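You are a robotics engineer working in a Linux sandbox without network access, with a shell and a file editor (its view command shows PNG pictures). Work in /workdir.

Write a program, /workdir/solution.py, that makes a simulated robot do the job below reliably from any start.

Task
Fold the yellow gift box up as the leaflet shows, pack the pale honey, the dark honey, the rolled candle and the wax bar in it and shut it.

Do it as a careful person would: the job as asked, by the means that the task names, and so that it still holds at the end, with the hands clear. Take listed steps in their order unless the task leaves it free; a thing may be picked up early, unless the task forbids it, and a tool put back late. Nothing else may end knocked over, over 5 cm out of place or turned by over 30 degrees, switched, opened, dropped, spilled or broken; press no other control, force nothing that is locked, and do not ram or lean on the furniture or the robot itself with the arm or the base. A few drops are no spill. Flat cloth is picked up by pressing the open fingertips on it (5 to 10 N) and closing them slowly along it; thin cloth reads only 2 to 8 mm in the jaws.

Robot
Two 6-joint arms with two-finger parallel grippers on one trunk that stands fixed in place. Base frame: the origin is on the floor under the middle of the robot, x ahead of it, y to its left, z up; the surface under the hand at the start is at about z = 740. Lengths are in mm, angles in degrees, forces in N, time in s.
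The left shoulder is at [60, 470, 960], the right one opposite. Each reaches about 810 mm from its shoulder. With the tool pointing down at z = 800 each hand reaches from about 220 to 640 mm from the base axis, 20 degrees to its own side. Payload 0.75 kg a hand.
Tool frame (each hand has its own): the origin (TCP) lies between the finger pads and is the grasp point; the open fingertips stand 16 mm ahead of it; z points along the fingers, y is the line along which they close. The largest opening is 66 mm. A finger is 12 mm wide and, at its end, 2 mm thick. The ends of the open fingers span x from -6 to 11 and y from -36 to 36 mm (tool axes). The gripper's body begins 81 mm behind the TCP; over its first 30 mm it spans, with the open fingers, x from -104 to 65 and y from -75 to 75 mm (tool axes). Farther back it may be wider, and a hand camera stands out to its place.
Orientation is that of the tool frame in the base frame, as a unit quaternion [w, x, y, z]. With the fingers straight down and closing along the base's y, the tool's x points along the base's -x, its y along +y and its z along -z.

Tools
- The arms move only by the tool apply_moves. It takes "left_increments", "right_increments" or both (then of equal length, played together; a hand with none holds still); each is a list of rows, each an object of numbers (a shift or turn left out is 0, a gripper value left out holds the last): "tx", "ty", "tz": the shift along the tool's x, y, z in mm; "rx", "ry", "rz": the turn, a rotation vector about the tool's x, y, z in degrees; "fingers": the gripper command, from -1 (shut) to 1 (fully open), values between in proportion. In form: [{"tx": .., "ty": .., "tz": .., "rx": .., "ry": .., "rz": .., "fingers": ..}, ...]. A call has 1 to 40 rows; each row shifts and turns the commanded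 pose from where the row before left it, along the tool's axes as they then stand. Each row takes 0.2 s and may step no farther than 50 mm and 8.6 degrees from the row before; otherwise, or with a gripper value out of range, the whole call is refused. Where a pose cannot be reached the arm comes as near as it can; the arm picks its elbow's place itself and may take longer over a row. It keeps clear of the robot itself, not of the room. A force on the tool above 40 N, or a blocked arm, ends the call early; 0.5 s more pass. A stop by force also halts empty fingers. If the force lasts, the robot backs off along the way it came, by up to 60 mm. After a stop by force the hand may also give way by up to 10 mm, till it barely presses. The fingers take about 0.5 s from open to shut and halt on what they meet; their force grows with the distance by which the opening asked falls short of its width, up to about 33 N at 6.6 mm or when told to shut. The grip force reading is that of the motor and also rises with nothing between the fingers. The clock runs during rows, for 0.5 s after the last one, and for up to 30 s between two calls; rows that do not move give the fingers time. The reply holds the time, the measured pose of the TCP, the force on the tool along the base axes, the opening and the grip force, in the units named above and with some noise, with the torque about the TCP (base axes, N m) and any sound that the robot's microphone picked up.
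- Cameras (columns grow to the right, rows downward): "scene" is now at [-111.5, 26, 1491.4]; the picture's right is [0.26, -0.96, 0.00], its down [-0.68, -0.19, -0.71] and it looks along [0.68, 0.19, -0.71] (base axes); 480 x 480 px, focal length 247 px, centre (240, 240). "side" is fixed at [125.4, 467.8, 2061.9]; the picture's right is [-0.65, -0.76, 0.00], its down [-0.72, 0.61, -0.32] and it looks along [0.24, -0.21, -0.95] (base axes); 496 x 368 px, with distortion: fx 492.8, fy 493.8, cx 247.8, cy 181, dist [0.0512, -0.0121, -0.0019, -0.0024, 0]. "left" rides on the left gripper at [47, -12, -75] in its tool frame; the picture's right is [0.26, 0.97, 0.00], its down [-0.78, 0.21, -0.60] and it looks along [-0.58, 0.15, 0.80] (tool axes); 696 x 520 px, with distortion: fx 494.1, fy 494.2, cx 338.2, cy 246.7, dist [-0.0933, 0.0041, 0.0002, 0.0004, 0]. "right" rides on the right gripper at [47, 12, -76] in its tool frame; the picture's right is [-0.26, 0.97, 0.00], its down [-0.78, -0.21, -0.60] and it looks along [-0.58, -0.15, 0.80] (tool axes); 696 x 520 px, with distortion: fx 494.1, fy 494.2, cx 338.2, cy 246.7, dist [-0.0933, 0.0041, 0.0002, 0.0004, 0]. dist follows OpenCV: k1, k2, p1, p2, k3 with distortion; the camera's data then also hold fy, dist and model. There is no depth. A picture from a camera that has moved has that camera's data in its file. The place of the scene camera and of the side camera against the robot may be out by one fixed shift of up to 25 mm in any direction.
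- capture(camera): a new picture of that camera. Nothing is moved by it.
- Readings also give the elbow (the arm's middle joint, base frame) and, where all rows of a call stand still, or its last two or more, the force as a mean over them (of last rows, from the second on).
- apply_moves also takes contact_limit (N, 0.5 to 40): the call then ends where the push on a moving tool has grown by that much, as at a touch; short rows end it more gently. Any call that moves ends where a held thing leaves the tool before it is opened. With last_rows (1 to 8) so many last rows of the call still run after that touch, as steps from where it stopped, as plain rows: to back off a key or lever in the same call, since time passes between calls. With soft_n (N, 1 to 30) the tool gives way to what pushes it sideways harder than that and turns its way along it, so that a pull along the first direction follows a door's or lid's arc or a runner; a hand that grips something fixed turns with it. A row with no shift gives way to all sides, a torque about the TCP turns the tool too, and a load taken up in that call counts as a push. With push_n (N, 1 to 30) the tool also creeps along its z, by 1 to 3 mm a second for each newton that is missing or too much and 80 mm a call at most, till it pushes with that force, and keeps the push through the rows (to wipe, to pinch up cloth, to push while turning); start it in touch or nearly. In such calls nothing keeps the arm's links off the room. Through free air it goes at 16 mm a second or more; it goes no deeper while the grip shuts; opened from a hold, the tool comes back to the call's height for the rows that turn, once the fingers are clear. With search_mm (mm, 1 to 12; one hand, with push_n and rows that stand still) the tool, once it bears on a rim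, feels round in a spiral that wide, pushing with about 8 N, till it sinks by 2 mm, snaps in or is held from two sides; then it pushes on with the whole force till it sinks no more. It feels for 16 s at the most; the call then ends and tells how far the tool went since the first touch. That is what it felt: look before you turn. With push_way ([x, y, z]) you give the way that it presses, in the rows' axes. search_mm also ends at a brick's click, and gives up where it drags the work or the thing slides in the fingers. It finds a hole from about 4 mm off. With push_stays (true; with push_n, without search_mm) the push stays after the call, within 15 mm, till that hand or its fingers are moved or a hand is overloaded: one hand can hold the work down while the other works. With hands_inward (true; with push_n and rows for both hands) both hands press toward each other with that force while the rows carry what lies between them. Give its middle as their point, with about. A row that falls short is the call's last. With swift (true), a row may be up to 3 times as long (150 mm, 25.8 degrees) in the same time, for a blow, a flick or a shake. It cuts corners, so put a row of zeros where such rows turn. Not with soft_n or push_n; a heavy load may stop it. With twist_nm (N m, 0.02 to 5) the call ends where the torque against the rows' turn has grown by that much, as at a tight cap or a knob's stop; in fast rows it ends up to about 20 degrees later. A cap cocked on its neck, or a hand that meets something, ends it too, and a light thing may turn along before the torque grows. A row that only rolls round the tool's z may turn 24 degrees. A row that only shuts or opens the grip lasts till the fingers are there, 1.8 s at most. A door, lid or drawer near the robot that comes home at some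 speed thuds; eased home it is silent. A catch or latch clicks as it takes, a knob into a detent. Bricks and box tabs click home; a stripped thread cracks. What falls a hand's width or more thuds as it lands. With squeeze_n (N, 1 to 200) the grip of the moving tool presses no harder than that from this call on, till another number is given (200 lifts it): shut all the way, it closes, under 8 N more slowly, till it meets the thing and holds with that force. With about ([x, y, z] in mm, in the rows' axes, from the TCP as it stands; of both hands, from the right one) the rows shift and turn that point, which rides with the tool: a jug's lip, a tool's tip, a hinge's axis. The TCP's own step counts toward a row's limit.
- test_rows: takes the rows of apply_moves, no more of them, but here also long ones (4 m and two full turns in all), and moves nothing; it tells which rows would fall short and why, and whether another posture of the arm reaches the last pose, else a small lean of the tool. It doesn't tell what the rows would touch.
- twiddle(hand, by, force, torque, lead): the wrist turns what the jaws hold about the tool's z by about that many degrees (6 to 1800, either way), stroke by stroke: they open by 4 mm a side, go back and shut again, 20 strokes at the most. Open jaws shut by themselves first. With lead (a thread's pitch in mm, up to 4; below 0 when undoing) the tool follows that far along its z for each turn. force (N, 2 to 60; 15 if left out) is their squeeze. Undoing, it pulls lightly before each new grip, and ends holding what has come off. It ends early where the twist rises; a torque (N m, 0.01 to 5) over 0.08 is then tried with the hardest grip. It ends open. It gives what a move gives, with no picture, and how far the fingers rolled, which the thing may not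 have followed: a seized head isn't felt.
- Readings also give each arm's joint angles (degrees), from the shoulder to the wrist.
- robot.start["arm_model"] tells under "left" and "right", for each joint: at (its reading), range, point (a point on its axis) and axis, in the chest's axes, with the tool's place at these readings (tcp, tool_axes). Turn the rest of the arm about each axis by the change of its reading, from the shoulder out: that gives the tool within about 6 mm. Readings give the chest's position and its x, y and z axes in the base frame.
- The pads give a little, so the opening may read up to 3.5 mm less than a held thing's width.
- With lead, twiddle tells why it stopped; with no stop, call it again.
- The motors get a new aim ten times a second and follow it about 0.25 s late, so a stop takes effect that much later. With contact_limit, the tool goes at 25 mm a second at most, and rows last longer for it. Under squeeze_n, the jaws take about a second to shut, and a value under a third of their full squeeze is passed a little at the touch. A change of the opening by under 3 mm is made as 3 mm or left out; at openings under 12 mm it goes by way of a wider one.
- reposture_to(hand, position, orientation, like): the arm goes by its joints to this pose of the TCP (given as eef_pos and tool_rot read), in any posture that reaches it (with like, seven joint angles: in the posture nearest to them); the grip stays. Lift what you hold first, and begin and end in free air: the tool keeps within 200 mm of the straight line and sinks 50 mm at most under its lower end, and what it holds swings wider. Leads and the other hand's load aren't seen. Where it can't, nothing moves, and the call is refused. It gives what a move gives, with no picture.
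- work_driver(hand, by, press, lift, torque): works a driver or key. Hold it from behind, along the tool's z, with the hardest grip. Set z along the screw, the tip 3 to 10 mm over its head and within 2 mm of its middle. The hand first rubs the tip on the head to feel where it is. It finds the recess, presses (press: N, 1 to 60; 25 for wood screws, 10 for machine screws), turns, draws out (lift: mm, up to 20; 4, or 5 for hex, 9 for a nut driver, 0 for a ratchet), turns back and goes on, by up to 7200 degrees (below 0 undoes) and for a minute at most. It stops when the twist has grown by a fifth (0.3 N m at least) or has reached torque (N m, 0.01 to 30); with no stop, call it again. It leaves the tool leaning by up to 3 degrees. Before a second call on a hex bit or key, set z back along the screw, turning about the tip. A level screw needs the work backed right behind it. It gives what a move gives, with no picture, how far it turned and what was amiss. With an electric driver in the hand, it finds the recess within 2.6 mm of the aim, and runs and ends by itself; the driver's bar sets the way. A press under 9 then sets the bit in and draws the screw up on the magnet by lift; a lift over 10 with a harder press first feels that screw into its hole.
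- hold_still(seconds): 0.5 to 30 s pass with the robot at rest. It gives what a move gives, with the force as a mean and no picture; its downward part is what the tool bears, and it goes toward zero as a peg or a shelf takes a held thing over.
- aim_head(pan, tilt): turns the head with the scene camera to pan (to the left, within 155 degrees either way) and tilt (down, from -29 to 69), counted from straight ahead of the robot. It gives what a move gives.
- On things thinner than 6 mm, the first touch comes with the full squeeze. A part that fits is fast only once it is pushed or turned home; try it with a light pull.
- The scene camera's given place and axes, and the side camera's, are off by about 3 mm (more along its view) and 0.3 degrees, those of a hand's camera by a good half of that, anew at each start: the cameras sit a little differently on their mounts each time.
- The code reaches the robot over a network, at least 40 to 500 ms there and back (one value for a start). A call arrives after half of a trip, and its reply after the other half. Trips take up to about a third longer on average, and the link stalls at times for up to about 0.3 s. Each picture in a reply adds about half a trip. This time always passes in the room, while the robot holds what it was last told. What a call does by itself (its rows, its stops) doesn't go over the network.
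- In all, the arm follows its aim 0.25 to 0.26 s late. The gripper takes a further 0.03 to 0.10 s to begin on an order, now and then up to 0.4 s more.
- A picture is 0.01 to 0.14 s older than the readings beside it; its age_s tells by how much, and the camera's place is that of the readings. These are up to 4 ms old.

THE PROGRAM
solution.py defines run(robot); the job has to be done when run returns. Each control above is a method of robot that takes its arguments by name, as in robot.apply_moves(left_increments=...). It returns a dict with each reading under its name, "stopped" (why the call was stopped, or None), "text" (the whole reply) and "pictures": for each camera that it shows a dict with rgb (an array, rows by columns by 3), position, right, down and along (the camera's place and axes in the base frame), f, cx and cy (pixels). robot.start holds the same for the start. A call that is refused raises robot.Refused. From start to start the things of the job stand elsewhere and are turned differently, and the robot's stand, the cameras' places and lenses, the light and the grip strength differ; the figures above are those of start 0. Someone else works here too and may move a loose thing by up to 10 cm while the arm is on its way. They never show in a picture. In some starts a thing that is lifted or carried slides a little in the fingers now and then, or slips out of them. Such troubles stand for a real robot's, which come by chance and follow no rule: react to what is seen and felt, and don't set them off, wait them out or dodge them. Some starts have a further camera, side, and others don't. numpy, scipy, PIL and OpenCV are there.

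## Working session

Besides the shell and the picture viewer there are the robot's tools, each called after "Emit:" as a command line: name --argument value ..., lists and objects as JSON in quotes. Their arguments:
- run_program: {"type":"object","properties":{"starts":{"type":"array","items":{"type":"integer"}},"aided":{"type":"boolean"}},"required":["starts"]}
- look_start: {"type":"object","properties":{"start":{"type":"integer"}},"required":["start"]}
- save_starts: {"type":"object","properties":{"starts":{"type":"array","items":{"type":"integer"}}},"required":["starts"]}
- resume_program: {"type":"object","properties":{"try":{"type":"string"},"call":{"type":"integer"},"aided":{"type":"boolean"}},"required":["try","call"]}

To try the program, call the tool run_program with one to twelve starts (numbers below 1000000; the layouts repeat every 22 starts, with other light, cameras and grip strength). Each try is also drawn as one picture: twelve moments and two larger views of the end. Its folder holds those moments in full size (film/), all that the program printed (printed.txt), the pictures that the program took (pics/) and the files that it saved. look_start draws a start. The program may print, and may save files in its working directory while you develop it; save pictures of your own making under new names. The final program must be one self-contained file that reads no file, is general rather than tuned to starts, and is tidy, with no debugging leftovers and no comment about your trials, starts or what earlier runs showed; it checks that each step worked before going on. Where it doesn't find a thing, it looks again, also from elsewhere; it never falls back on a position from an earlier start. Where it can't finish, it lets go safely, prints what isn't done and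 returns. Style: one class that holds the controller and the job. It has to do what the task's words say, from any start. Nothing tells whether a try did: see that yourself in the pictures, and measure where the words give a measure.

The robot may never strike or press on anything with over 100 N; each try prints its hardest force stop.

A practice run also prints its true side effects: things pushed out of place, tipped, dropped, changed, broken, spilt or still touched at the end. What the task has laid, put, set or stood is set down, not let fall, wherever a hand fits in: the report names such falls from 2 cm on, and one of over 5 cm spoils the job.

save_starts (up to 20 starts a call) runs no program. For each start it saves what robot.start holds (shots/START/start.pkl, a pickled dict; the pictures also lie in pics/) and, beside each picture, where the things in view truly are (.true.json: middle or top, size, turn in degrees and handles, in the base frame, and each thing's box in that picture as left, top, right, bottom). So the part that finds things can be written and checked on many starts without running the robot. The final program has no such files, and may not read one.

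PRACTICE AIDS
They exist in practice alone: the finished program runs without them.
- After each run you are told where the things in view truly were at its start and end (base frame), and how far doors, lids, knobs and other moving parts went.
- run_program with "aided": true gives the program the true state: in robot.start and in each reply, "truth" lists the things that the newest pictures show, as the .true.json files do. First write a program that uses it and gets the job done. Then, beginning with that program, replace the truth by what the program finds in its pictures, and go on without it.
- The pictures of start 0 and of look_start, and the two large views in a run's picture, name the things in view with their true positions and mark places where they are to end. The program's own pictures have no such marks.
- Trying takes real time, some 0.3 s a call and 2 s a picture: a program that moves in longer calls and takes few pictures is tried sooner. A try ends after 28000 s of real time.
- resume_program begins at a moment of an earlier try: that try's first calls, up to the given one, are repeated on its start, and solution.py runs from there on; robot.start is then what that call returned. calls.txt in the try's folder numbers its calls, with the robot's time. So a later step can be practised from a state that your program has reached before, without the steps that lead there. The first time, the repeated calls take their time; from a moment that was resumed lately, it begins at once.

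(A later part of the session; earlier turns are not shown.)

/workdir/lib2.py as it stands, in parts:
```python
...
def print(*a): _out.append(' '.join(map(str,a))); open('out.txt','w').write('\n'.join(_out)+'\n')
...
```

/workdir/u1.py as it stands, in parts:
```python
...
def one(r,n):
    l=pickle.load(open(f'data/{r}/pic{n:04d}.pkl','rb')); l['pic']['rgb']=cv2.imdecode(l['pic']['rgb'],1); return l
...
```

```bash
cd /workdir && cat lg; ls data | tail -15; tail -30 data/114_start52/out.txt | cut -c1-600
```

```text
#!/bin/bash
# ./lg NNN start from to
awk -v a=$3 -v b=$4 '{if($1 ~ /^[0-9]+$/) n=$1; if(n>=a&&n<=b) print}' /workdir/data/$1_start$2/out.txt | grep -vE "^[0-9]+ (${5:-travel|reposture})" | sed 's/  */ /g; s/\[ /[/g; s/stopped in //; s/; the commanded pose is now the [a-z]*//' | cut -c1-150
112_start41
113_start18
113_start22
113_start7
114_start20
114_start21
114_start44
114_start45
114_start51
114_start52
114_start54
114_start55
114_start56
114_start60
rooms.pkl
60 grip [ 98 111  25] e [-1.  -1.8  2.7] F [-7 -2  4] w 2.1 box[-1 -6  2]0/0 
61 raise_wall [121 136  26] e [-67.8 -13.7  16.4] F [ 6  2 -4] w 2.1 box[-3 -5  3]1/1 lbe=-3 bw=94
62 raise_wall [121 136  26] e [8.3 2.9 9.5] F [9 1 0] w 5.2 box[75 21  2]-9/1 lbe=-22 bw=145
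63 raise_wall [121 136  26] e [6.9 3.  9.5] F [6 1 9] w 6.5 box[74 21  2]-9/1 
64 wait [ 20 116  26] e [6.1 3.7 9.2] F [6 1 8] w 6.5 box[-13  -4   2]-2/0 
65 raise_wall [ 55 122  43] e [-0.3 -0.6  0.3] F [-8 -2  5] w 2.1 box[-15  -4  35]-8/13 lbe=6 lwt=7 low=2 liw=4 bw=94
66 grip [ 55 122  43] e [-1.5 -0.7 -1.7] F [-8 -3  4] w 29.9 box[-14   1   3]-7/1 lbe=3 lwt=0 liw=1 bw=85
67 raise_wall [ 54 169  80] e [-1.6 -1.2  1.3] F [-1 -2 -5] w 29.9 box[-14   2   3]-7/1 bw=81
68 travel [-122   78  296] e [ 0.4 -0.6  0.2] F [ 8 -1  4] w 66.0 box[-14   7   3]-7/1 bw=76
LOOK 1 [378.1 216.1 -26.8] d [3.2 0.1 0.3] bw=75/76 lbe=3/3
FAIL raise_wall (1,) the crease back stands at 75 degrees only
70 travel [-149  254  300] e [-0.2  0.6 -1.2] F [-5 -4 -4] w 66.0 box[-3  1  3]-0/1 
71 travel [ 275 -585  300] e [-0.4  0.8 -3.8] F [-5 -4 -4] w 66.0 box[-3  2  3]-0/1 
72 travel [-139   29  280] e [-1.  -0.3  1.8] F [ 7 -1  4] w 66.0 box[-3  4  3]-0/1 
LOOK 1 [379.2 221.4 -27.1] d [1.5 0.4 0. ]
PLACE front wall [379.2 221.4 -27.1] -> [379.2 221.4 -27.1] [25.7 25.7]
74 travel [ 62 143  41] e [ 0.4  0.8 -3.1] F [-9 -4  4] w 55.9 box[-1  5  3]-0/1 
75 approach [ 62 121  41] e [ 1.3 -0.4 -0.5] F [ 9  5 -4] w 55.9 box[-1  6  3]-0/1 
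76 settle [ 62 121  41] e [ 0.8 -0.9 -0.2] F [10  4 -6] w 55.9 box[-1  7  3]0/1 
77 raise_wall [ 62 121  42] e [2.1 1.7 3.4] F [2 2 0] w 2.9 box[-1  8  5]-0/0 lbe=13
78 grip [ 62 121  42] e [1.9 3.1 4.3] F [ 4  3 -4] w 3.1 box[-1  9  4]-0/0 
79 raise_wall [ 20 116  26] e [6.8 4.7 5.1] F [11  3 -5] w 5.2 box[-1 18  4]0/1 lbe=-30 bw=147
80 raise_wall [ 20 116  26] e [4.5 4.  3.9] F [ 8  2 -3] w 6.5 box[-1 20  4]0/2 lbe=-36
81 wait [ 20 116  26] e [3.4 8.3 4.4] F [ 6  2 -3] w 6.0 box[-1 28  3]0/1 lbe=-42 llw=3
82 raise_wall [ 55 122  43] e [1.4 2.5 0.1] F [-4 -2  2] w 3.1 box[ 0 34  2]-0/0 lbe=1 llw=-0 bw=93
83 grip [ 55 122  43] e [ 0.6 -0.4 -1. ] F [-2 -1  2] w 29.9 box[ 0 35  3]-0/1 lbe=-9 llw=2
84 raise_wall [ 54 169  80] e [-0.5 -1.2  1.3] F [-1  0 -4] w 29.9 box[ 0 37  3]0/1 bw=87
85 travel [-125   59  296] e [1.1 0.6 1.4] F [7 0 3] w 66.0 box[ 0 42  3]-0/1 bw=80
LOOK 1 [379.2 221.4 -27.1] d [-18.9 -37.6   0.3] bw=73/79 lbe=3/-9
```

```bash
cd /workdir && ./lg 114 52 28 62 xxx | head -60; ls data/114_start52; ls -d tries/114_start52 runs/114* 2>/dev/null; ls
```

```text
28 travel [11 -194 289] e [-1.2 -0.5 -2.3] F [-3 -16 -7] w 66.0 box[-1 1 1]-0/0 
30 travel [4 -180 190] e [0.3 0.5 3. ] F [1 16 2] w 66.0 box[-1 1 1]-0/0 
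32 travel [37 -176 190] e [0.1 -0.6 -1.5] F [-4 -9 -1] w 66.0 box[-1 1 1]-0/0 
34 travel [152 -480 292] e [-0.2 -0.7 1. ] F [5 6 3] w 66.0 box[-1 1 1]-0/0 
36 travel [-2 -401 292] e [1.1 -2.5 1.8] F [2 6 2] w 66.0 box[-1 1 1]0/0 
GOODS right pale [323. -228.5 5. 8. 0. ] d[0. -2.5] dark [260.5 -177. -1.5 8. 0. ] d[-0.5 -1. ] roll [385.5 -150.5 -26.5 8. 0. ] d[-0.5 -1.5] wax [324
38 travel [215 -603 300] e [-3.4 -1.1 2.4] F [6 3 1] w 66.0 box[-1 1 1]-0/0 
#38 step1 steer[] t=73
39 travel [-117 77 280] e [1.2 -1.2 -0.1] F [6 -3 3] w 66.0 box[-1 1 1]0/0 
LOOK 1 [295.2 207.8 -13.6] d [1.2 -0.6 0.1]
PLACE back wall [295.2 207.8 -13.6] -> [295.2 207.8 -13.6] [27.7 27.7]
#40 step2 raise_wall[1] t=76
41 travel [85 114 7] e [0.1 0.9 -3.3] F [3 -1 3] w 66.0 box[-1 0 1]-0/0 
42 settle [85 114 7] e [-0.2 -0.6 -1.5] F [8 -1 -4] w 66.0 box[-1 0 1]-0/0 
43 settle [85 114 7] e [-1.5 -0. -0.5] F [6 -1 -5] w 66.0 box[-1 0 1]-0/0 
44 pry_ear [85 114 2] e [1.3 -0.1 -0.4] F [-9 2 6] w 65.8 box[-1 0 2]-0/0 
45 press [85 114 2] e [1.4 -0. -0.7] F [3 1 19] w 65.8 box[-1 0 2]-0/0 
46 pry_ear [85 112 1] e [1.4 -0.5 -0.4] F [3 2 19] w 59.5 box[-1 0 2]-0/0 
47 pry_ear [85 100 24] e [0.1 -0.4 -0.7] F [0 8 22] w 54.3 box[0 -2 2]1/0 lbe=56
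48 pry_ear [85 100 26] e [0. 0. 0.] F [-2 2 1] w 45.8 box[0 -4 2]1/0 lbe=25
49 pry_ear [85 100 25] e [-1.8 1.5 -2.3] F [-7 6 4] w 45.8 box[0 -4 2]1/0 
50 pry_ear [85 110 32] e [-1.7 -0.1 -1.9] F [7 -4 -4] w 66.0 box[0 -5 2]1/0 
51 pry_ear [85 114 60] e [0.1 -0.9 -2.8] F [8 -3 -3] w 66.0 box[0 -5 2]1/0 
52 travel [85 114 135] e [0. -0.3 -1.5] F [-2 0 -4] w 66.0 box[0 -5 2]1/0 
53 reposture [85 114 135] e [-188.9 21.9 152.7] F [6 0 2] w 66.0 box[0 -5 2]1/0 
54 travel [-109 138 287] e [-0.4 -0.2 1. ] F [5 -2 3] w 66.0 box[0 -5 2]1/0 
LOOK 1 [294.6 202.5 -13.3] d [0.6 -0.5 -0.2] lbe=24/25
PLACE front wall [294.6 202.5 -13.3] -> [385. 205. -20.] [-67.6 30. ]
56 travel [98 133 24] e [0.7 2.4 -2. ] F [-10 0 6] w 55.6 box[-1 0 2]0/0 
57 approach [98 111 24] e [1.4 -0.1 0.1] F [11 1 -5] w 55.9 box[-1 0 2]0/0 
58 settle [98 111 24] e [-0.7 -0.6 -0.2] F [11 1 -4] w 55.9 box[-1 0 2]0/0 
59 raise_wall [98 111 25] e [-1. -1.7 2.6] F [-8 0 3] w 2.1 box[-1 -6 2]0/0 lbe=46
60 grip [98 111 25] e [-1. -1.8 2.7] F [-7 -2 4] w 2.1 box[-1 -6 2]0/0 
61 raise_wall [121 136 26] e [-67.8 -13.7 16.4] F [6 2 -4] w 2.1 box[-3 -5 3]1/1 lbe=-3 bw=94
62 raise_wall [121 136 26] e [8.3 2.9 9.5] F [9 1 0] w 5.2 box[75 21 2]-9/1 lbe=-22 bw=145
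out.txt
pic0008.pkl
pic0010.pkl
pic0012.pkl
pic0014.pkl
pic0016.pkl
pic0018.pkl
pic0020.pkl
pic0022.pkl
pic0024.pkl
pic0026.pkl
pic0029.pkl
pic0031.pkl
pic0033.pkl
pic0035.pkl
pic0037.pkl
pic0040.pkl
pic0055.pkl
pic0069.pkl
pic0073.pkl
pic0086.pkl
states.pkl
runs/114_start20
runs/114_start21
runs/114_start44
runs/114_start45
runs/114_start51
runs/114_start52
runs/114_start54
runs/114_start55
runs/114_start56
runs/114_start60
data
dry.py
dry2.txt
dryjob.txt
e1.py
e2.py
ed.py
full.txt
job.txt
keep
lay.py
ld.py
lg
lib0.py
lib1.py
lib2.py
lib3.py
man.py
man_old.py
mk
mk.sh
ov.py
p2.sh
pics
plot.py
poses.pkl
pr.sh
res.txt
runs
seg.py
shots
show.py
slip.txt
sm
solution.py
src
src_105
src_106
src_108
src_109
src_112
src_114
st.py
start0
t.py
t1.py
t10.py
t11.py
t12.py
t13.py
t14.py
t15.py
t16.py
t17.py
t18.py
t2.py
t2_.py
t3.py
t4.py
t5.py
t6.py
t7.py
t8.py
t9.py
tb.py
tr
u1.py
u2.py
u3.py
u4.py
u5.py
u6.py
u7.py
u8.py
u9.py
v
```

```bash
cd /workdir && sed -n '/^def fit_box/,$p' src/3_vision.py; sed -n '/^def stage/,$p' src/2_grips.py
```

```text
def fit_box(views, before, changes, locked):
    """The box's state in the views, after an attempt to bring some creases to the angles given in `changes`.

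    It also gives the least lead in score that the angles found for those creases have over much different ones.
    """
    def score(option):
        return sum(match_score(view, option) for view in views)

    bent = [crease for crease in CREASES if crease in changes or before[crease] > 15 and crease not in locked]
    spread = {**dict.fromkeys(CREASES, 1.5), **dict.fromkeys(bent, 5), **dict.fromkeys(changes, 15), **LOOSE}
    options = []
    for part in (1, .5, 0) if changes else [0]:
        guess = {**before, **{crease: before[crease] + part * (angle - before[crease]) for crease, angle in changes.items()}}
        rough = overlay(views, guess)
        starts = [guess] + [dict(rough, x=rough["x"] + x, y=rough["y"] + y) for x, y in lattice((-18, -9, 0, 9), (-8, 0, 8))]
        options += [refine(views, start, guess, spread, (14, 8, 5), jitter=0) for start in starts]
    state, lead = max(options, key=score), np.inf
    for crease in bent:
        aim = changes.get(crease, before[crease])
        angles = np.r_[state[crease], np.arange(max(min(before[crease], aim) - 20, -4), max(before[crease], aim) + 20, 2.)]
        doubts = np.minimum(abs(angles - aim) / 5, 2) if crease in changes else abs(angles - aim)
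        scores = np.array([score({**state, crease: angle}) for angle in angles]) - doubts
        state[crease] = angles[scores.argmax()]
        if crease in changes:
            lead = min(lead, scores.max() - scores[abs(angles - state[crease]) > 18].max())
    return refine(views, state, {**before, **{crease: state[crease] for crease in bent}}, spread, (6, 4, 3)), lead


def support(views):
    """How many of the expected edge points were seen in their place, and what share that is."""
    good = np.concatenate([view.edges.found & (abs(view.edges.miss) < 2) for view in views])
    return good.sum(), good.sum() / max(len(good), 1)


def stage(paths, shapes, helping=(), enough=30):
    """What a stage of the job needs of the box's place: one path of each group in reach, and free room.

    The paths are the left hand's, and `helping` are the right hand's.
    """
    groups = [(hand, np.array(group).reshape(-1, *np.shape(group)[-3:]))
              for hand, some in (("left", paths), ("right", helping)) for group in some]
    room = np.vstack(shapes + [apply(group[0], HAND_CORNERS).reshape(-1, 3) for _, group in groups])
    return SimpleNamespace(groups=groups, room=room[np.unique(room // 15, axis=0, return_index=True)[1]], enough=enough)


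def either_way(path):
    return [path, [pose @ FLIP for pose in path]]


def stages():
    def prying(end):
        return [prying_pose(end, 70, 0, 66)] + [prying_pose(end, 2, lean, 61) for lean in (0, 15, 30, 47)]

    def raising(end, stop):
        return [shift(y=22) @ wall_pose(end, 0, 48)] + wall_path(end, 0, stop)

    carrying = either_way([carrying_grip()])
    flaps_up = {**EARS_IN, ("outer", 1): 44, ("outer", -1): 44}
    return {
        "back wall": stage([prying(1), raising(1, 120)], [box_corners({"back": angle}) for angle in (0, 30, 120)], enough=15),
        "front wall": stage([wall_path(1, 90, 168), prying(-1), raising(-1, 168), carrying],
                            [box_corners({"back": back, "front": front}) for back, front in ((147, 0), (80, 25))]),
        "ears": stage([[ear_pose(end, side, *keys) for keys in ear_stages(end, 3)] for end in (1, -1) for side in (1, -1)]
                      + [carrying], [box_corners(EARS_IN)]),
        "rocking": stage([[rocked(side, roll) @ rocking_grip(side, 90) for roll in range(0, 93, 23)] for side in (1, -1)],
                         [box_corners(EARS_IN)] + [apply(rocked(side, roll), box_corners({**EARS_IN, ("outer", side): roll}))
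                                                   for side in (1, -1) for roll in (45, 70, 92)]),
        "sides": stage([side_path(side, 42, 0, 0) + [side_pose(side, 50, 65, lean) for lean in (-40, -20, 0, 15)]
                        + [side_pose(side, 88, 18, lean) for lean in (6, -21)] for side in (1, -1)]
                       + [[back_ear_grip(1, 72, 78), back_ear_grip(1, 92, 90)], carrying], [box_corners(flaps_up)]),
        "packing": stage([packing_path(name) for name in GOODS] + [carrying],
                         [box_corners(TRAY), lattice((-100, -50, 0, 50), (-130, -160), [20])]),
        "wings": stage([[wing_pose(side, angle) for angle in range(0, 165, 20)] for side in (1, -1)] + [carrying],
                       [box_corners(TRAY)], helping=[[[holding_pose(heading)] for heading in HOLDING]]),
        "lid": stage([sum((either_way([tuck_pose(angle, slant) for angle in range(0, 106, 15)]) for slant in (0, 25, -25)), []),
                      either_way(closing_path(0, 56, 1)[0]), carrying], [box_corners(TRAY)])}


STAGES = stages()
```

```bash
cd /workdir && ls runs/114_start52 runs/114_start52/film; cat u1.py st.py | head -60
```

```text
runs/114_start52:
calls.txt
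film
film.png
out.txt
pic0008.pkl
pic0010.pkl
pic0012.pkl
pic0014.pkl
pic0016.pkl
pic0018.pkl
pic0020.pkl
pic0022.pkl
pic0024.pkl
pic0026.pkl
pic0029.pkl
pic0031.pkl
pic0033.pkl
pic0035.pkl
pic0037.pkl
pic0040.pkl
pic0055.pkl
pic0069.pkl
pic0073.pkl
pic0086.pkl
pics
printed.txt
solution.py
states.pkl

runs/114_start52/film:
00_0s.png
01_10s.png
02_21s.png
03_35s.png
04_54s.png
05_73s.png
06_93s.png
07_114s.png
08_137s.png
09_160s.png
10_191s.png
11_213s.png
from ld import *
import pickle
def one(r,n):
    l=pickle.load(open(f'data/{r}/pic{n:04d}.pkl','rb')); l['pic']['rgb']=cv2.imdecode(l['pic']['rgb'],1); return l
if __name__=='__main__':
  ims=[]
  for r,ns in (('109_start7',(406,408)),('109_start16',(446,448))):
    for n in ns:
        l=one(r,n); v=vw(l); c=project(v,np.array([l['things']['dark honey']['centre']]))[0].astype(int)
        im=np.pad(l['pic']['rgb'][...,::-1],((100,100),(100,100),(0,0)))[c[1]:c[1]+200,c[0]:c[0]+200]
        g=np.pad(v.gold,100)[c[1]:c[1]+200,c[0]:c[0]+200]
        ims.append(cv2.resize(np.vstack([im,np.repeat((g*255).clip(0,255).astype(np.uint8)[...,None],3,2)]),None,fx=1.5,fy=1.5))
        print(l['things']['dark honey'])
  cv2.imwrite('v/a.png',np.hstack(ims))
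from ld import *
def state(run,n):
    j=GiftBoxJob.__new__(GiftBoxJob); j.__dict__.update(pickle.loads(pickle.load(open(glob.glob(f'/workdir/*/{run}/states.pkl')[0],'rb'))[n])); return j
```

```bash
cd /workdir && cat > u10.py <<'E'
from u1 import *
import sys
r=sys.argv[1]; ns=eval(sys.argv[2])
ims=[cv2.resize(one(r,n)['pic']['rgb'][...,::-1],None,fx=.75,fy=.75) for n in ns]
while len(ims)%2 and len(ims)>1: ims.append(ims[0]*0)
cv2.imwrite('v/a.png',np.vstack([np.hstack(ims[i:i+2]) for i in range(0,len(ims),2)]))
E
python3 u10.py 114_start52 "[55,69,73,86]"
```

```text
(no output)
```

View /workdir/v/a.png

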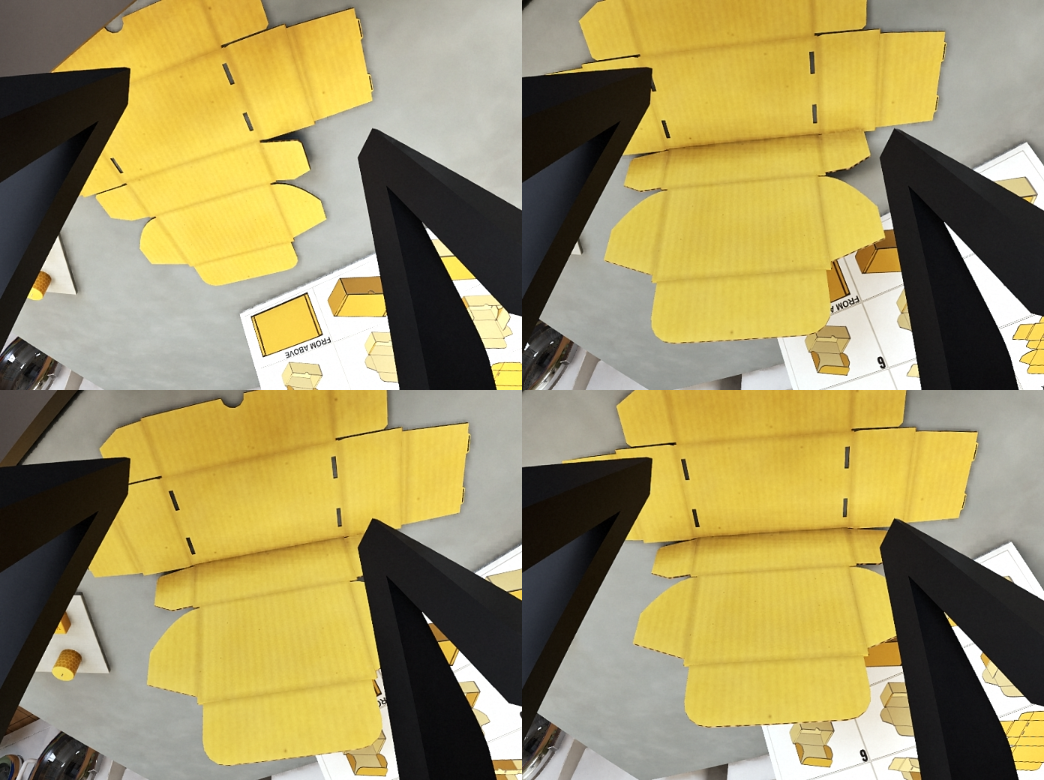

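```bash
cd /workdir && python3 -c "
import cv2,numpy as np,glob
f=sorted(glob.glob('runs/114_start52/film/*'))
ims=[cv2.imread(f[i]) for i in (5,8,9,11)]
print(ims[0].shape)
cv2.imwrite('v/a.png',np.vstack([np.hstack(ims[:2]),np.hstack(ims[2:])]))"; ls runs/114_start52/pics | tail -8; tail -5 runs/114_start52/calls.txt; sed -n 60,90p runs/114_start52/calls.txt
```

```text
(400, 640, 3)
067_left.json
067_left.png
086_left.json
086_left.png
090_left.json
090_left.png
107_left.json
107_left.png
82 204.3 s apply_moves
83 205.5 s apply_moves
84 207.0 s apply_moves
85 212.6 s apply_moves
86 213.0 s capture
60 119.4 s apply_moves
61 128.4 s apply_moves
62 137.2 s apply_moves
63 139.1 s apply_moves
64 143.9 s hold_still
65 151.2 s apply_moves
66 152.4 s apply_moves
67 153.9 s apply_moves
68 159.8 s apply_moves
69 160.1 s capture
70 164.0 s apply_moves
71 165.2 s apply_moves
72 167.9 s apply_moves
73 168.2 s capture
74 176.8 s apply_moves
75 178.0 s apply_moves
76 179.1 s apply_moves
77 181.2 s apply_moves
78 182.2 s apply_moves
79 191.1 s apply_moves
80 192.8 s apply_moves
81 197.6 s hold_still
82 204.3 s apply_moves
83 205.5 s apply_moves
84 207.0 s apply_moves
85 212.6 s apply_moves
86 213.0 s capture
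```

View /workdir/v/a.png

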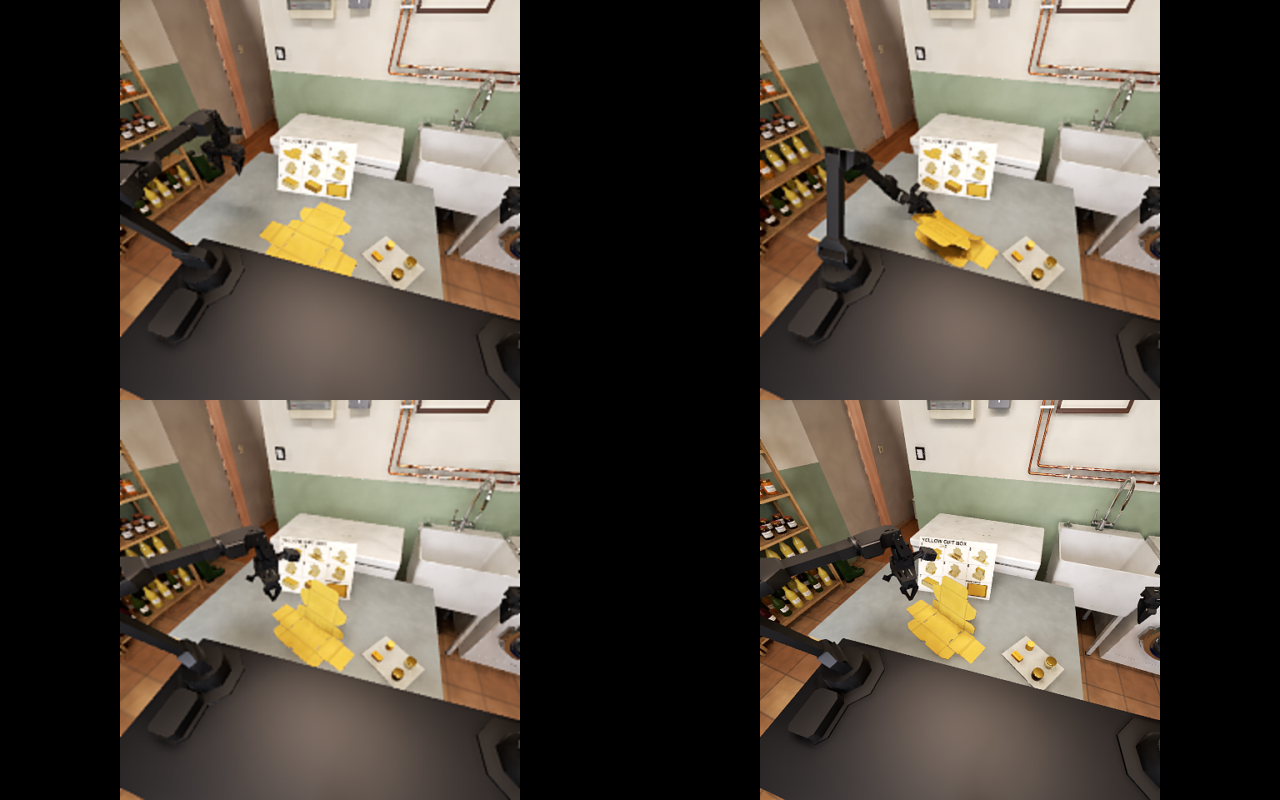

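```bash
cd /workdir && cat > u11.py <<'E'
import re,glob,numpy as np
for f in sorted(glob.glob('data/1[01]*_start*/out.txt')):
    prev=None; hits=[]
    for line in open(f):
        m=re.match(r'(\d+) (\w+) \[(.*?)\].*box\[(.*?)\]',line)
        if not m:
            if line.startswith('LOOK'): prev=None
            continue
        p=np.array(m[3].split(),float); b=np.array(m[4].split(),float)
        if prev is not None and m[2] in('travel','reposture','settle') and prev[0] in ('travel','reposture') and np.abs(b-prev[1])[:2].max()>=2: hits.append((int(m[1]),m[2],(b-prev[1]).astype(int).tolist()))
        prev=m[2],b
    if hits: print(f.split('/')[1],hits[:6])
E
python3 u11.py | tail -30
```

```text
109_start16 [(15, 'travel', [20, -12, 0]), (17, 'travel', [-2, 5, 0])]
109_start7 [(15, 'travel', [-14, 6, 0]), (17, 'travel', [-1, -3, 0]), (21, 'travel', [2, 0, 0])]
109_start8 [(15, 'travel', [2, 21, 0]), (17, 'travel', [5, 6, 0])]
111_start0 [(15, 'travel', [35, 12, 0]), (17, 'travel', [2, 0, 0])]
111_start10 [(15, 'travel', [8, -6, 0]), (17, 'travel', [2, 2, 0])]
111_start17 [(15, 'travel', [-15, 13, 0]), (17, 'travel', [-2, 2, 0]), (21, 'travel', [2, -1, 0])]
111_start4 [(15, 'travel', [5, 2, 0]), (17, 'travel', [-5, 1, 0])]
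112_start24 [(15, 'travel', [-7, 1, 0]), (17, 'travel', [-3, 3, 0]), (19, 'travel', [3, 2, 0])]
112_start25 [(15, 'travel', [15, 22, 0]), (17, 'travel', [3, -1, 0]), (19, 'travel', [-2, 1, 0])]
112_start26 [(15, 'travel', [7, 19, 0]), (17, 'travel', [-8, 0, 0]), (19, 'travel', [3, 0, 0])]
112_start27 [(15, 'travel', [22, -4, 0]), (17, 'travel', [1, -4, 0])]
112_start28 [(15, 'travel', [-4, -11, 0]), (17, 'travel', [4, 4, 0]), (19, 'travel', [1, 2, 0])]
112_start31 [(15, 'travel', [32, -15, 0]), (17, 'travel', [-2, 2, 0])]
112_start36 [(19, 'travel', [2, -2, 0])]
112_start39 [(15, 'travel', [-6, 6, 0]), (17, 'travel', [-1, 3, 0])]
112_start40 [(15, 'travel', [28, 12, 0])]
112_start41 [(15, 'travel', [13, -9, 0]), (17, 'travel', [5, -1, 0]), (19, 'travel', [-3, 6, 0]), (23, 'travel', [3, 0, 0])]
113_start18 [(15, 'travel', [9, 6, 0]), (17, 'travel', [4, 0, 0]), (19, 'travel', [-2, 1, 0])]
113_start22 [(15, 'travel', [-1, 7, 0]), (17, 'travel', [2, 0, 0]), (21, 'travel', [2, 0, 0])]
113_start7 [(15, 'travel', [-14, 7, 0]), (17, 'travel', [-2, -4, 0]), (21, 'travel', [2, 0, 0])]
114_start20 [(15, 'travel', [8, 4, 0]), (17, 'travel', [-2, 0, 0]), (19, 'travel', [3, 1, 0]), (21, 'travel', [2, 0, 0])]
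114_start21 [(15, 'travel', [8, 2, 0]), (23, 'travel', [2, -1, 0])]
114_start44 [(15, 'travel', [24, 14, 0]), (21, 'travel', [2, 0, 0])]
114_start45 [(15, 'travel', [20, -7, 0]), (17, 'travel', [2, 0, 0])]
114_start51 [(15, 'travel', [1, 27, 0]), (17, 'travel', [-3, -3, 0]), (19, 'travel', [-2, 0, 0]), (21, 'travel', [2, 0, 0])]
114_start52 [(15, 'travel', [3, 0, 0]), (17, 'travel', [4, 6, 0]), (72, 'travel', [0, 2, 0])]
114_start54 [(15, 'travel', [9, -4, 0]), (17, 'travel', [2, -1, 0]), (19, 'travel', [1, 2, 0])]
114_start55 [(15, 'travel', [-17, -16, 0]), (17, 'travel', [5, 4, 0]), (19, 'travel', [2, 0, 0])]
114_start56 [(15, 'travel', [6, 9, 0]), (17, 'travel', [-3, -1, 0]), (19, 'travel', [3, 1, 0])]
114_start60 [(15, 'travel', [6, 5, 0]), (17, 'travel', [-3, 1, 0])]
```

```bash
cd /workdir && grep -n "step2[0-3]\|FAIL\|GOODS\|HALT\|PLACE" data/114_start60/out.txt | cut -c1-250; echo; grep -n "step2[0-3]\|FAIL\|GOODS\|HALT\|PLACE" data/114_start20/out.txt | cut -c1-300
```

```text
24:GOODS right pale [562.5 -37.  -26.5   8.    0. ] d[ 1.5 -3. ] dark [ 555.2 -116.8   24.     8.     0. ] d[ 0.2 -2.8] roll [463.5 -29.    9.    8.    0. ] d[ 2.5 -3. ] wax  [ 456.8 -108.5   -5.     8.     0. ] d[ 1.8 -2.5]
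29:PLACE back wall [366.5 248.3  40.4] -> [365. 250.  34.] [-9.1 29.9]
37:PLACE back wall [364.9 248.9  35.5] -> [365. 250.  34.] [21.7 29.9]
47:PLACE back wall [366.3 249.2  35.3] -> [366.3 249.2  35.3] [25.3 25.3]
64:PLACE front wall [367.5 247.1  35.2] -> [445. 270.  -2.] [-40.7  30. ]
93:FAIL raise_wall (-1,) the crease ('front ear', 1) stands at 13 degrees only
113:FAIL raise_wall (-1,) the crease ('front ear', 1) stands at 14 degrees only
147:PLACE ears [448.1 251.8   5.2] -> [420. 325. -22.] [-113.9   27.3]
157:PLACE ears [421.1 325.9 -22.2] -> [421.1 325.9 -22.2] [26.9 26.9]
262:PLACE rocking [418.9 322.3 -18.5] -> [440. 320. -12.] [ 0.7 30. ]
273:PLACE rocking [441.4 318.8 -12.3] -> [441.4 318.8 -12.3] [30. 30.]
303:PLACE sides [440.9 317.  -12.2] -> [430. 335. -20.] [19.3 28.8]
315:PLACE sides [432.9 333.6 -20.2] -> [432.9 333.6 -20.2] [28.1 28.1]
408:PLACE packing [429.5 336.3 -17.2] -> [415. 290.  12.] [-2.2 30. ]
418:PLACE packing [416.6 288.8  11.9] -> [416.6 288.8  11.9] [30. 30.]
419:#398 step20 pack['pale honey'] t=916
423:GOODS right pale [561.5 -36.8 -16.5   8.    0. ] d[ 0.5 -2.8]
440:GOODS left pale [363.5 -19.5  -7.    0.    0. ] d[ 2.5 -1.5]
456:#436 step21 pack['dark honey'] t=1005
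460:GOODS right dark [ 555.  -117.5  -28.5    8.     0. ] d[ 2.  -2.5]
477:GOODS left dark [361.2   2.   22.5   0.    0. ] d[ 2.2 -1. ]
492:#473 step22 pack['rolled candle'] t=1090
495:GOODS left roll [462.8 -28.   10.    8.    0. ] d[ 1.8 -2. ]
515:FAIL pack ('rolled candle',) the box isn't seen as it should be
530:HALT the box isn't seen as it should be

24:GOODS right pale [461.8 -18.2   5.5   8.    0. ] d[10.8  3.8] dark [488.   57.5  -7.    8.    0. ] d[10.   4.5] roll [556.5 -50.5  -7.    8.    0. ] d[10.5  5.5] wax  [583.   25.5 -18.5   8.    0. ] d[11.   5.5]
29:PLACE back wall [413.6 359.3 -13.5] -> [355. 345.   8.] [-30.1  30. ]
38:PLACE back wall [374.2 342.6  12.7] -> [374.2 342.6  12.7] [30. 30.]
55:PLACE front wall [375.6 340.2  12.9] -> [445. 350.   2.] [-81.3  30. ]
96:PLACE ears [452.2 347.1   5.5] -> [350. 460.  -2.] [-29.   26.3]
106:PLACE ears [349.8 456.4  -2.4] -> [349.8 456.4  -2.4] [25.8 25.8]
205:PLACE rocking [332.  458.4  -0.5] -> [395. 460.   0.] [-4.4 30. ]
216:PLACE rocking [395.9 459.8   0.2] -> [395.9 459.8   0.2] [30. 30.]
248:PLACE sides [397.8 458.1  -0.7] -> [397.8 458.1  -0.7] [24. 24.]
351:PLACE packing [397.2 459.7  -0. ] -> [390. 410.  24.] [-5.3 30. ]
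361:PLACE packing [390.2 408.9  23.6] -> [390.2 408.9  23.6] [29.9 29.9]
362:#343 step20 pack['pale honey'] t=807
365:GOODS left pale [465.2 -20.5   6.5   8.    0. ] d[14.2  1.5]
382:#363 step21 pack['dark honey'] t=850
385:GOODS left dark [489.2  57.   29.5   8.    0. ] d[11.2  4. ]
402:#383 step22 pack['rolled candle'] t=892
406:GOODS right roll [556.5 -51.2 -11.    8.    0. ] d[10.5  4.8]
423:GOODS left roll [380.5  59.5  -3.    0.    0. ] d[11.5  2.5]
436:#418 step23 pack['wax bar'] t=970
440:GOODS right wax  [583.5  24.5 -19.5   8.    0. ] d[11.5  4.5]
441:FAIL pack ('wax bar',) the right hand can't get at the wax bar
448:PLACE packing [390.9 406.6  24.3] -> [390.9 406.6  24.3] [30. 30.]
452:GOODS left wax  [584.5  23.8 -19.    8.    0. ] d[12.5  3.8]
453:FAIL pack ('wax bar',) the left hand can't get at the wax bar
460:PLACE packing [391.  407.2  24.3] -> [391.  407.2  24.3] [30. 30.]
464:GOODS right wax  [583.5  24.2 -19.5   8.    0. ] d[11.5  4.2]
465:FAIL pack ('wax bar',) the right hand can't get at the wax bar
466:HALT the right hand can't get at the wax bar
```

```bash
cd /workdir && ./lg 114 60 473 520 xxx; sed -n '/^def drum/,/^def wing_pose/p' src/2_grips.py
```

```text
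474 travel [-116 -257 184] e [-0.8 -0.2 -1.5] F [1 -3 3] w 66.0 box[-3 3 1]0/0 
476 travel [-16 -214 185] e [-0.7 3.1 -6.4] F [2 -3 3] w 66.0 box[-3 3 1]0/0 
GOODS left roll [462.8 -28. 10. 8. 0. ] d[1.8 -2. ]
478 travel [-44 -288 88] e [-1. -2. -4.6] F [3 -3 3] w 66.0 box[-3 3 1]0/0 
STILL rolled candle True 0.77
480 take [-32 -315 25] e [0.8 -0.6 -2.8] F [-6 13 3] w 66.0 box[-3 3 1]0/0 
481 settle [-32 -315 25] e [0.8 -0.1 -2.5] F [4 -8 -5] w 66.0 box[-3 3 1]0/0 
482 settle [-32 -315 25] e [1.2 -1.7 2.3] F [8 -16 -4] w 66.0 box[-3 3 1]0/0 
483 grip [-32 -315 25] e [0.5 -1.3 2.4] F [2 -6 0] w 30.8 box[-3 3 1]0/0 
484 convey [-25 -170 95] e [-0.8 1.7 -0.8] F [0 1 -4] w 30.8 box[-3 3 1]0/0 
485 pack [-5 -15 65] e [-0.4 1.2 1.6] F [-7 6 9] w 30.8 box[23 94 1]-16/0 
486 set_down [-5 -15 26] e [0.9 -2.8 4.5] F [-1 1 15] w 31.0 box[27 105 1]-17/0 
487 settle [-5 -15 26] e [1.2 -2.8 3.5] F [-7 6 16] w 31.0 box[27 105 1]-17/0 
488 settle [-5 -15 26] e [1.2 -2.9 2.4] F [-6 5 17] w 30.8 box[27 105 1]-17/0 
489 set_down [-5 -15 20] e [1.8 -2.9 5.3] F [-3 1 19] w 31.2 box[27 106 1]-17/0 
490 grip [-5 -15 20] e [-1.7 1.1 -6.1] F [0 -4 4] w 38.8 box[30 116 1]-19/0 
491 set_down [-5 -15 95] e [-1.1 2.1 -5.8] F [-1 0 -5] w 38.8 box[31 117 1]-19/0 
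492 travel [-105 92 280] e [-0.4 0.2 -3. ] F [4 -5 2] w 65.8 box[31 117 1]-19/0 
494 travel [-69 91 279] e [1.1 -0.5 -4.9] F [-7 3 -4] w 65.8 box[31 117 1]-19/0 
496 travel [-102 55 279] e [1. 0.5 0. ] F [-1 2 -4] w 65.8 box[31 117 1]-19/0 
498 travel [-145 131 397] e [-1.9 1.8 -1.3] F [0 -2 -6] w 65.8 box[31 117 1]-19/0 
LOOK 4 [414.7 281.2 15. ] d [0.5 -120.9 18.9]
FAIL pack ('rolled candle',) the box isn't seen as it should be
500 travel [6 235 300] e [1.8 -0.4 -3.5] F [1 0 4] w 65.8 box[31 117 1]-19/0 
501 travel [-237 -673 300] e [3.4 -3.8 0.2] F [6 0 3] w 66.0 box[31 117 1]-19/0 
502 travel [-105 92 280] e [-1.1 1.3 -2.6] F [5 -5 4] w 65.8 box[31 117 1]-19/0 
504 travel [-69 91 279] e [0.1 0.8 -3.7] F [-7 2 -5] w 65.8 box[31 117 1]-19/0 
506 travel [-102 55 279] e [0. -1.9 0.1] F [0 2 -5] w 65.8 box[31 117 1]-19/0 
508 travel [-145 131 397] e [-0.5 -2. -3.3] F [0 -1 -4] w 65.8 box[31 117 1]-19/0 
LOOK 4 [414.7 281.2 15. ] d [0.5 -120.9 18.9]
510 travel [6 235 300] e [3.5 -1.1 -7. ] F [1 0 4] w 65.8 box[31 117 1]-19/0 
511 travel [-237 -673 300] e [3.1 -3.2 -0. ] F [5 -1 2] w 66.0 box[31 117 1]-19/0 
512 travel [-105 92 280] e [1. 0.9 -3.6] F [7 -6 3] w 65.8 box[31 117 1]-19/0 
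514 travel [-69 91 279] e [0. -0.3 -3.9] F [-6 2 -5] w 65.8 box[31 117 1]-19/0 
516 travel [-102 55 279] e [-0.2 -2.2 -2.1] F [0 1 -4] w 65.8 box[31 117 1]-19/0 
518 travel [-145 131 397] e [-0.3 -1.3 0.1] F [0 -1 -5] w 65.8 box[31 117 1]-19/0 
LOOK 4 [414.7 281.2 15. ] d [0.5 -120.9 18.9]
HALT the box isn't seen as it should be
def drum(radius, heights):
    return np.array([(radius * cos(angle), radius * sin(angle), z) for angle, z in lattice(range(0, 360, 15), heights)])


# Each thing's yellow part, its width, where it is gripped, how far the hand leans, and its place in the box.
GOODS = {"pale honey": SimpleNamespace(solid=drum(19.3, (30, 39)), width=40, grip=(3, 0, 20), lean=36, slot=(25, -40)),
         "dark honey": SimpleNamespace(solid=drum(19.3, (30, 39)), width=40, grip=(3, 0, 20), lean=36, slot=(25, 11)),
         "rolled candle": SimpleNamespace(solid=drum(16, (0, 34)), width=32, grip=(4, 0, 17), lean=25, slot=(-9, -15)),
         "wax bar": SimpleNamespace(solid=lattice((-21.5, 21.5), (-12.5, 12.5), (0, 20)), width=26, grip=(0, 0, 6), lean=27,
                                    slot=(3, 48))}


def steering_grip():
    """Both fingertips on the flat left back ear, 57 mm apart."""
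    return hand_pose((88, 116.5, CARD), jaws=(-44, 39, 0))


def carrying_grip():
    return folded("front", {"front": 87}) @ hand_pose((-76.5, 0, CARD / 2), X, Z)


def prying_pose(end, height, lean, width):
    """One fingertip is on the flat wall beside its left ear, and the hand leans about that fingertip."""
    return turn(X, lean, (0, 79.5, height)) @ hand_pose((85 * end, 81.5 + width / 2, height))


def wall_pose(end, wall, ear):
    """Holds the left ear of a wall."""
    pose = hand_pose((98 * end, 122, CARD / 2), (-cos(52) * end, -sin(52), 0), end * Z)
    return folded((EAR[end], 1), {WALL[end]: wall, (EAR[end], 1): ear}) @ pose


def wall_path(end, start, stop):
    """Swings a wall by its ear, which is bent so that the hand stays above the table."""
    keys = np.array([(0, 48, 0), (20, 42, 0), (40, 33, 0), (60, 22, 0), (80, 8, -1),
                     (100, -5, -2), (120, -15, -2), (168, -36, -2)])
    walls = np.linspace(start, stop, int(abs(stop - start) / 20) + 2)
    ears, drops = (np.interp(walls, keys[:, 0], keys[:, column]) for column in (1, 2))
    return [shift(z=drop) @ wall_pose(end, wall, ear) for wall, ear, drop in zip(walls, ears, drops)]


def ear_pose(end, side, outward, away, roll, width):
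    """One fingertip pins the flat side wall while the other sweeps the ear in; the hand leans outward and away."""
    gap, beyond = (44, 38.5) if end > 0 else (42, 41)
    up = unit((-end * sin(away) / cos(away), side * sin(outward) / cos(outward), 1))
    jaws = np.array([end * cos(roll), -side * sin(roll), 0])
    jaws = unit(jaws - Z * (jaws @ up) / up[2])
    pose = hand_pose((end * (56.5 - gap), side * (90 + beyond), CARD) + jaws * width / 2, -up, side * jaws)
    return shift(z=5.2 * abs(pose[2, 0]) + 2 * max(jaws[2], 0)) @ pose


def ear_stages(end, count):
    if end > 0:
        return between([(46, -3, 5, 66), (46, 0, 12, 27), (42, 22, 36, 24), (26, 28, 54, 32), (8, 27, 60, 66)], count)
    return between([(36, -2, 4, 66), (36, 2, 12, 27), (33, 16, 30, 26), (22, 22, 50, 28), (2, 18, 60, 66)], count)


def rocking_grip(side, angle):
    return folded("front", {"front": angle}) @ hand_pose((-76.5, -20 * side, CARD / 2), (cos(25), side * sin(25), 0), -side * Z)


def rocked(side, roll):
    """The box rolled over the crease of a side wall that lies on the table."""
    return turn(-Y, np.interp(roll, (40, 90), (0, 22)), (-58.2, 0, 0)) @ turn(-side * X, roll, (0, 93.3 * side, CARD / 2))


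def back_ear_grip(side, wall, ear):
    pose = hand_pose((100.5, 121 * side, CARD / 2), (-cos(39), -side * sin(39), 0), -side * Z)
    return folded(("back ear", side), {"back": wall, ("back ear", side): ear}) @ pose


def side_pose(side, y, z, lean, width=0):
    """Puts the outer fingertip (the inner one if width is negative) at y and z, the hand leaning outward."""
    return (shift(-8, side * y, z) @ turn(X, -side * lean)
            @ hand_pose((0, -side * width / 2, 5.2 * sin(22)), (sin(22), 0, -cos(22))))


def side_path(side, outer, top, inner, length=45):
    """Holds the inner wall a length from its crease, and with it raises the outer wall and begins to roll over it."""
    path = []
    for outer, top, inner in between([(outer, top, inner), (70, 8, 8), (83, 21, 13), (88, 44, 17)], 4):
        slopes = np.cumsum([outer, top, inner])
        lengths = np.array([63, 6.9, length])
        path.append(side_pose(side, 93.3 + lengths @ cos(slopes), CARD / 2 + lengths @ sin(slopes), min(90 - slopes[2], 56)))
    return path


def goods_grip(name, foot, heading, lean):
    return shift(*foot) @ turn(Z, heading) @ hand_pose(GOODS[name].grip, (sin(lean), 0, -cos(lean)))


def packing_path(name):
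    """Comes in over the right wall and down to the thing's place."""
    pose = goods_grip(name, (*GOODS[name].slot, CARD), 0, GOODS[name].lean)
    return [shift(-20, -170 - pose[1, 3], 75) @ pose, shift(-10, 0, 75) @ pose, shift(z=45) @ pose, pose]


def holding_pose(heading):
    """The shut right hand, lying nearly flat, bears on the box's front right corner."""
    return shift(-50, -89, 68) @ turn(Z, heading) @ hand_pose(10 * X, (sin(70), 0, -cos(70)), Z) @ turn(Z, 15)


def holding_path(pose):
    back = unit(pose[:3, 2] * (-1, -1, 0))
    return np.array([shift(*280 * back + 130 * Z) @ pose, shift(z=50) @ pose @ shift(z=-100), shift(z=5) @ pose @ shift(z=-70)])


def wing_pose(side, angle, lid=0):
```

```bash
cd /workdir && ls data/114_start60 | tail -22 | tr '\n' ' '; python3 u10.py 114_start60 "[473,479,493,499]"; ./lg 114 60 425 473 xxx | grep -v "settle\|travel" | cut -c1-120
```

```text
pic0441.pkl pic0443.pkl pic0457.pkl pic0459.pkl pic0461.pkl pic0473.pkl pic0475.pkl pic0477.pkl pic0479.pkl pic0493.pkl pic0495.pkl pic0497.pkl pic0499.pkl pic0503.pkl pic0505.pkl pic0507.pkl pic0509.pkl pic0513.pkl pic0515.pkl pic0517.pkl pic0519.pkl states.pkl 426 grip [-113 -293 20] e [1.2 -1.6 -0.4] F [-1 3 2] w 37.8 box[-4 4 1]0/0 
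427 convey [8 -170 98] e [0.4 -0.5 -0.9] F [0 1 -6] w 37.5 box[-4 4 1]0/0 
428 pack [28 -40 68] e [0.6 -2.1 0.3] F [-2 1 2] w 37.5 box[-4 4 1]0/0 
429 set_down [28 -40 29] e [0.1 1.2 -1.1] F [0 0 2] w 37.5 box[-4 4 1]0/0 
432 set_down [28 -40 23] e [0.9 -1.9 -0.3] F [-4 6 5] w 37.5 box[-4 1 1]1/0 
433 grip [28 -40 23] e [0.7 -1.8 -0.6] F [-1 0 1] w 45.5 box[-7 -4 1]3/0 
434 set_down [28 -40 98] e [-0.2 -0.3 -0.9] F [-1 2 -5] w 45.5 box[-7 -4 1]3/0 
LOOK 1 [414.1 280.6 15. ] d [3.9 -2.6 -0. ]
#436 step21 pack['dark honey'] t=1005
GOODS right dark [555. -117.5 -28.5 8. 0. ] d[2. -2.5]
STILL dark honey True 0.92
444 take [36 -421 28] e [0.2 -1.7 -5.6] F [-9 -3 4] w 66.0 box[-3 3 1]0/0 
447 grip [36 -421 28] e [-0.8 0.8 -0.7] F [4 2 -1] w 37.0 box[-3 3 1]0/0 
448 convey [-124 -254 40] e [-1.7 -2.9 -3.8] F [1 1 2] w 37.0 box[-3 4 1]0/0 
449 set_down [-124 -254 26] e [-2.3 -3. -3.9] F [-7 -5 1] w 37.0 box[-3 4 1]0/0 
452 set_down [-124 -254 20] e [0.3 1.2 -0.9] F [-8 -6 5] w 37.0 box[-3 4 1]0/0 
453 grip [-124 -254 20] e [0.3 1.2 -1. ] F [-3 -1 0] w 45.0 box[-3 4 1]0/0 
454 set_down [-124 -254 95] e [0.3 1.4 -2.9] F [-1 0 -5] w 45.0 box[-3 4 1]0/0 
GOODS left dark [361.2 2. 22.5 0. 0. ] d[2.2 -1. ]
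STILL dark honey True 0.94
462 take [-120 -257 20] e [1.1 0.7 -1.6] F [-2 9 4] w 65.5 box[-3 4 1]0/0 
465 grip [-120 -257 20] e [-1.4 -3. 2. ] F [0 -4 0] w 38.2 box[-3 4 1]0/0 
466 convey [8 -170 98] e [-0.9 0.5 -2. ] F [1 0 -6] w 38.0 box[-3 4 1]0/0 
467 pack [28 11 68] e [0.5 -0.4 0.1] F [-3 3 3] w 38.0 box[-3 4 1]0/0 
468 set_down [28 11 29] e [0. 0.2 -0.1] F [-1 1 2] w 38.0 box[-3 4 1]0/0 
469 set_down [28 11 23] e [0.5 -0.7 2.9] F [-2 2 11] w 38.0 box[-3 4 1]0/0 
470 grip [28 11 23] e [-1.6 1. -1.7] F [0 1 3] w 46.0 box[-3 3 1]0/0 
471 set_down [28 11 98] e [0.4 0.3 -0.3] F [-1 1 -5] w 46.0 box[-3 3 1]0/0 
LOOK 1 [414.7 281.2 15. ] d [4. -1.8 -0.2]
#473 step22 pack['rolled candle'] t=1090
```

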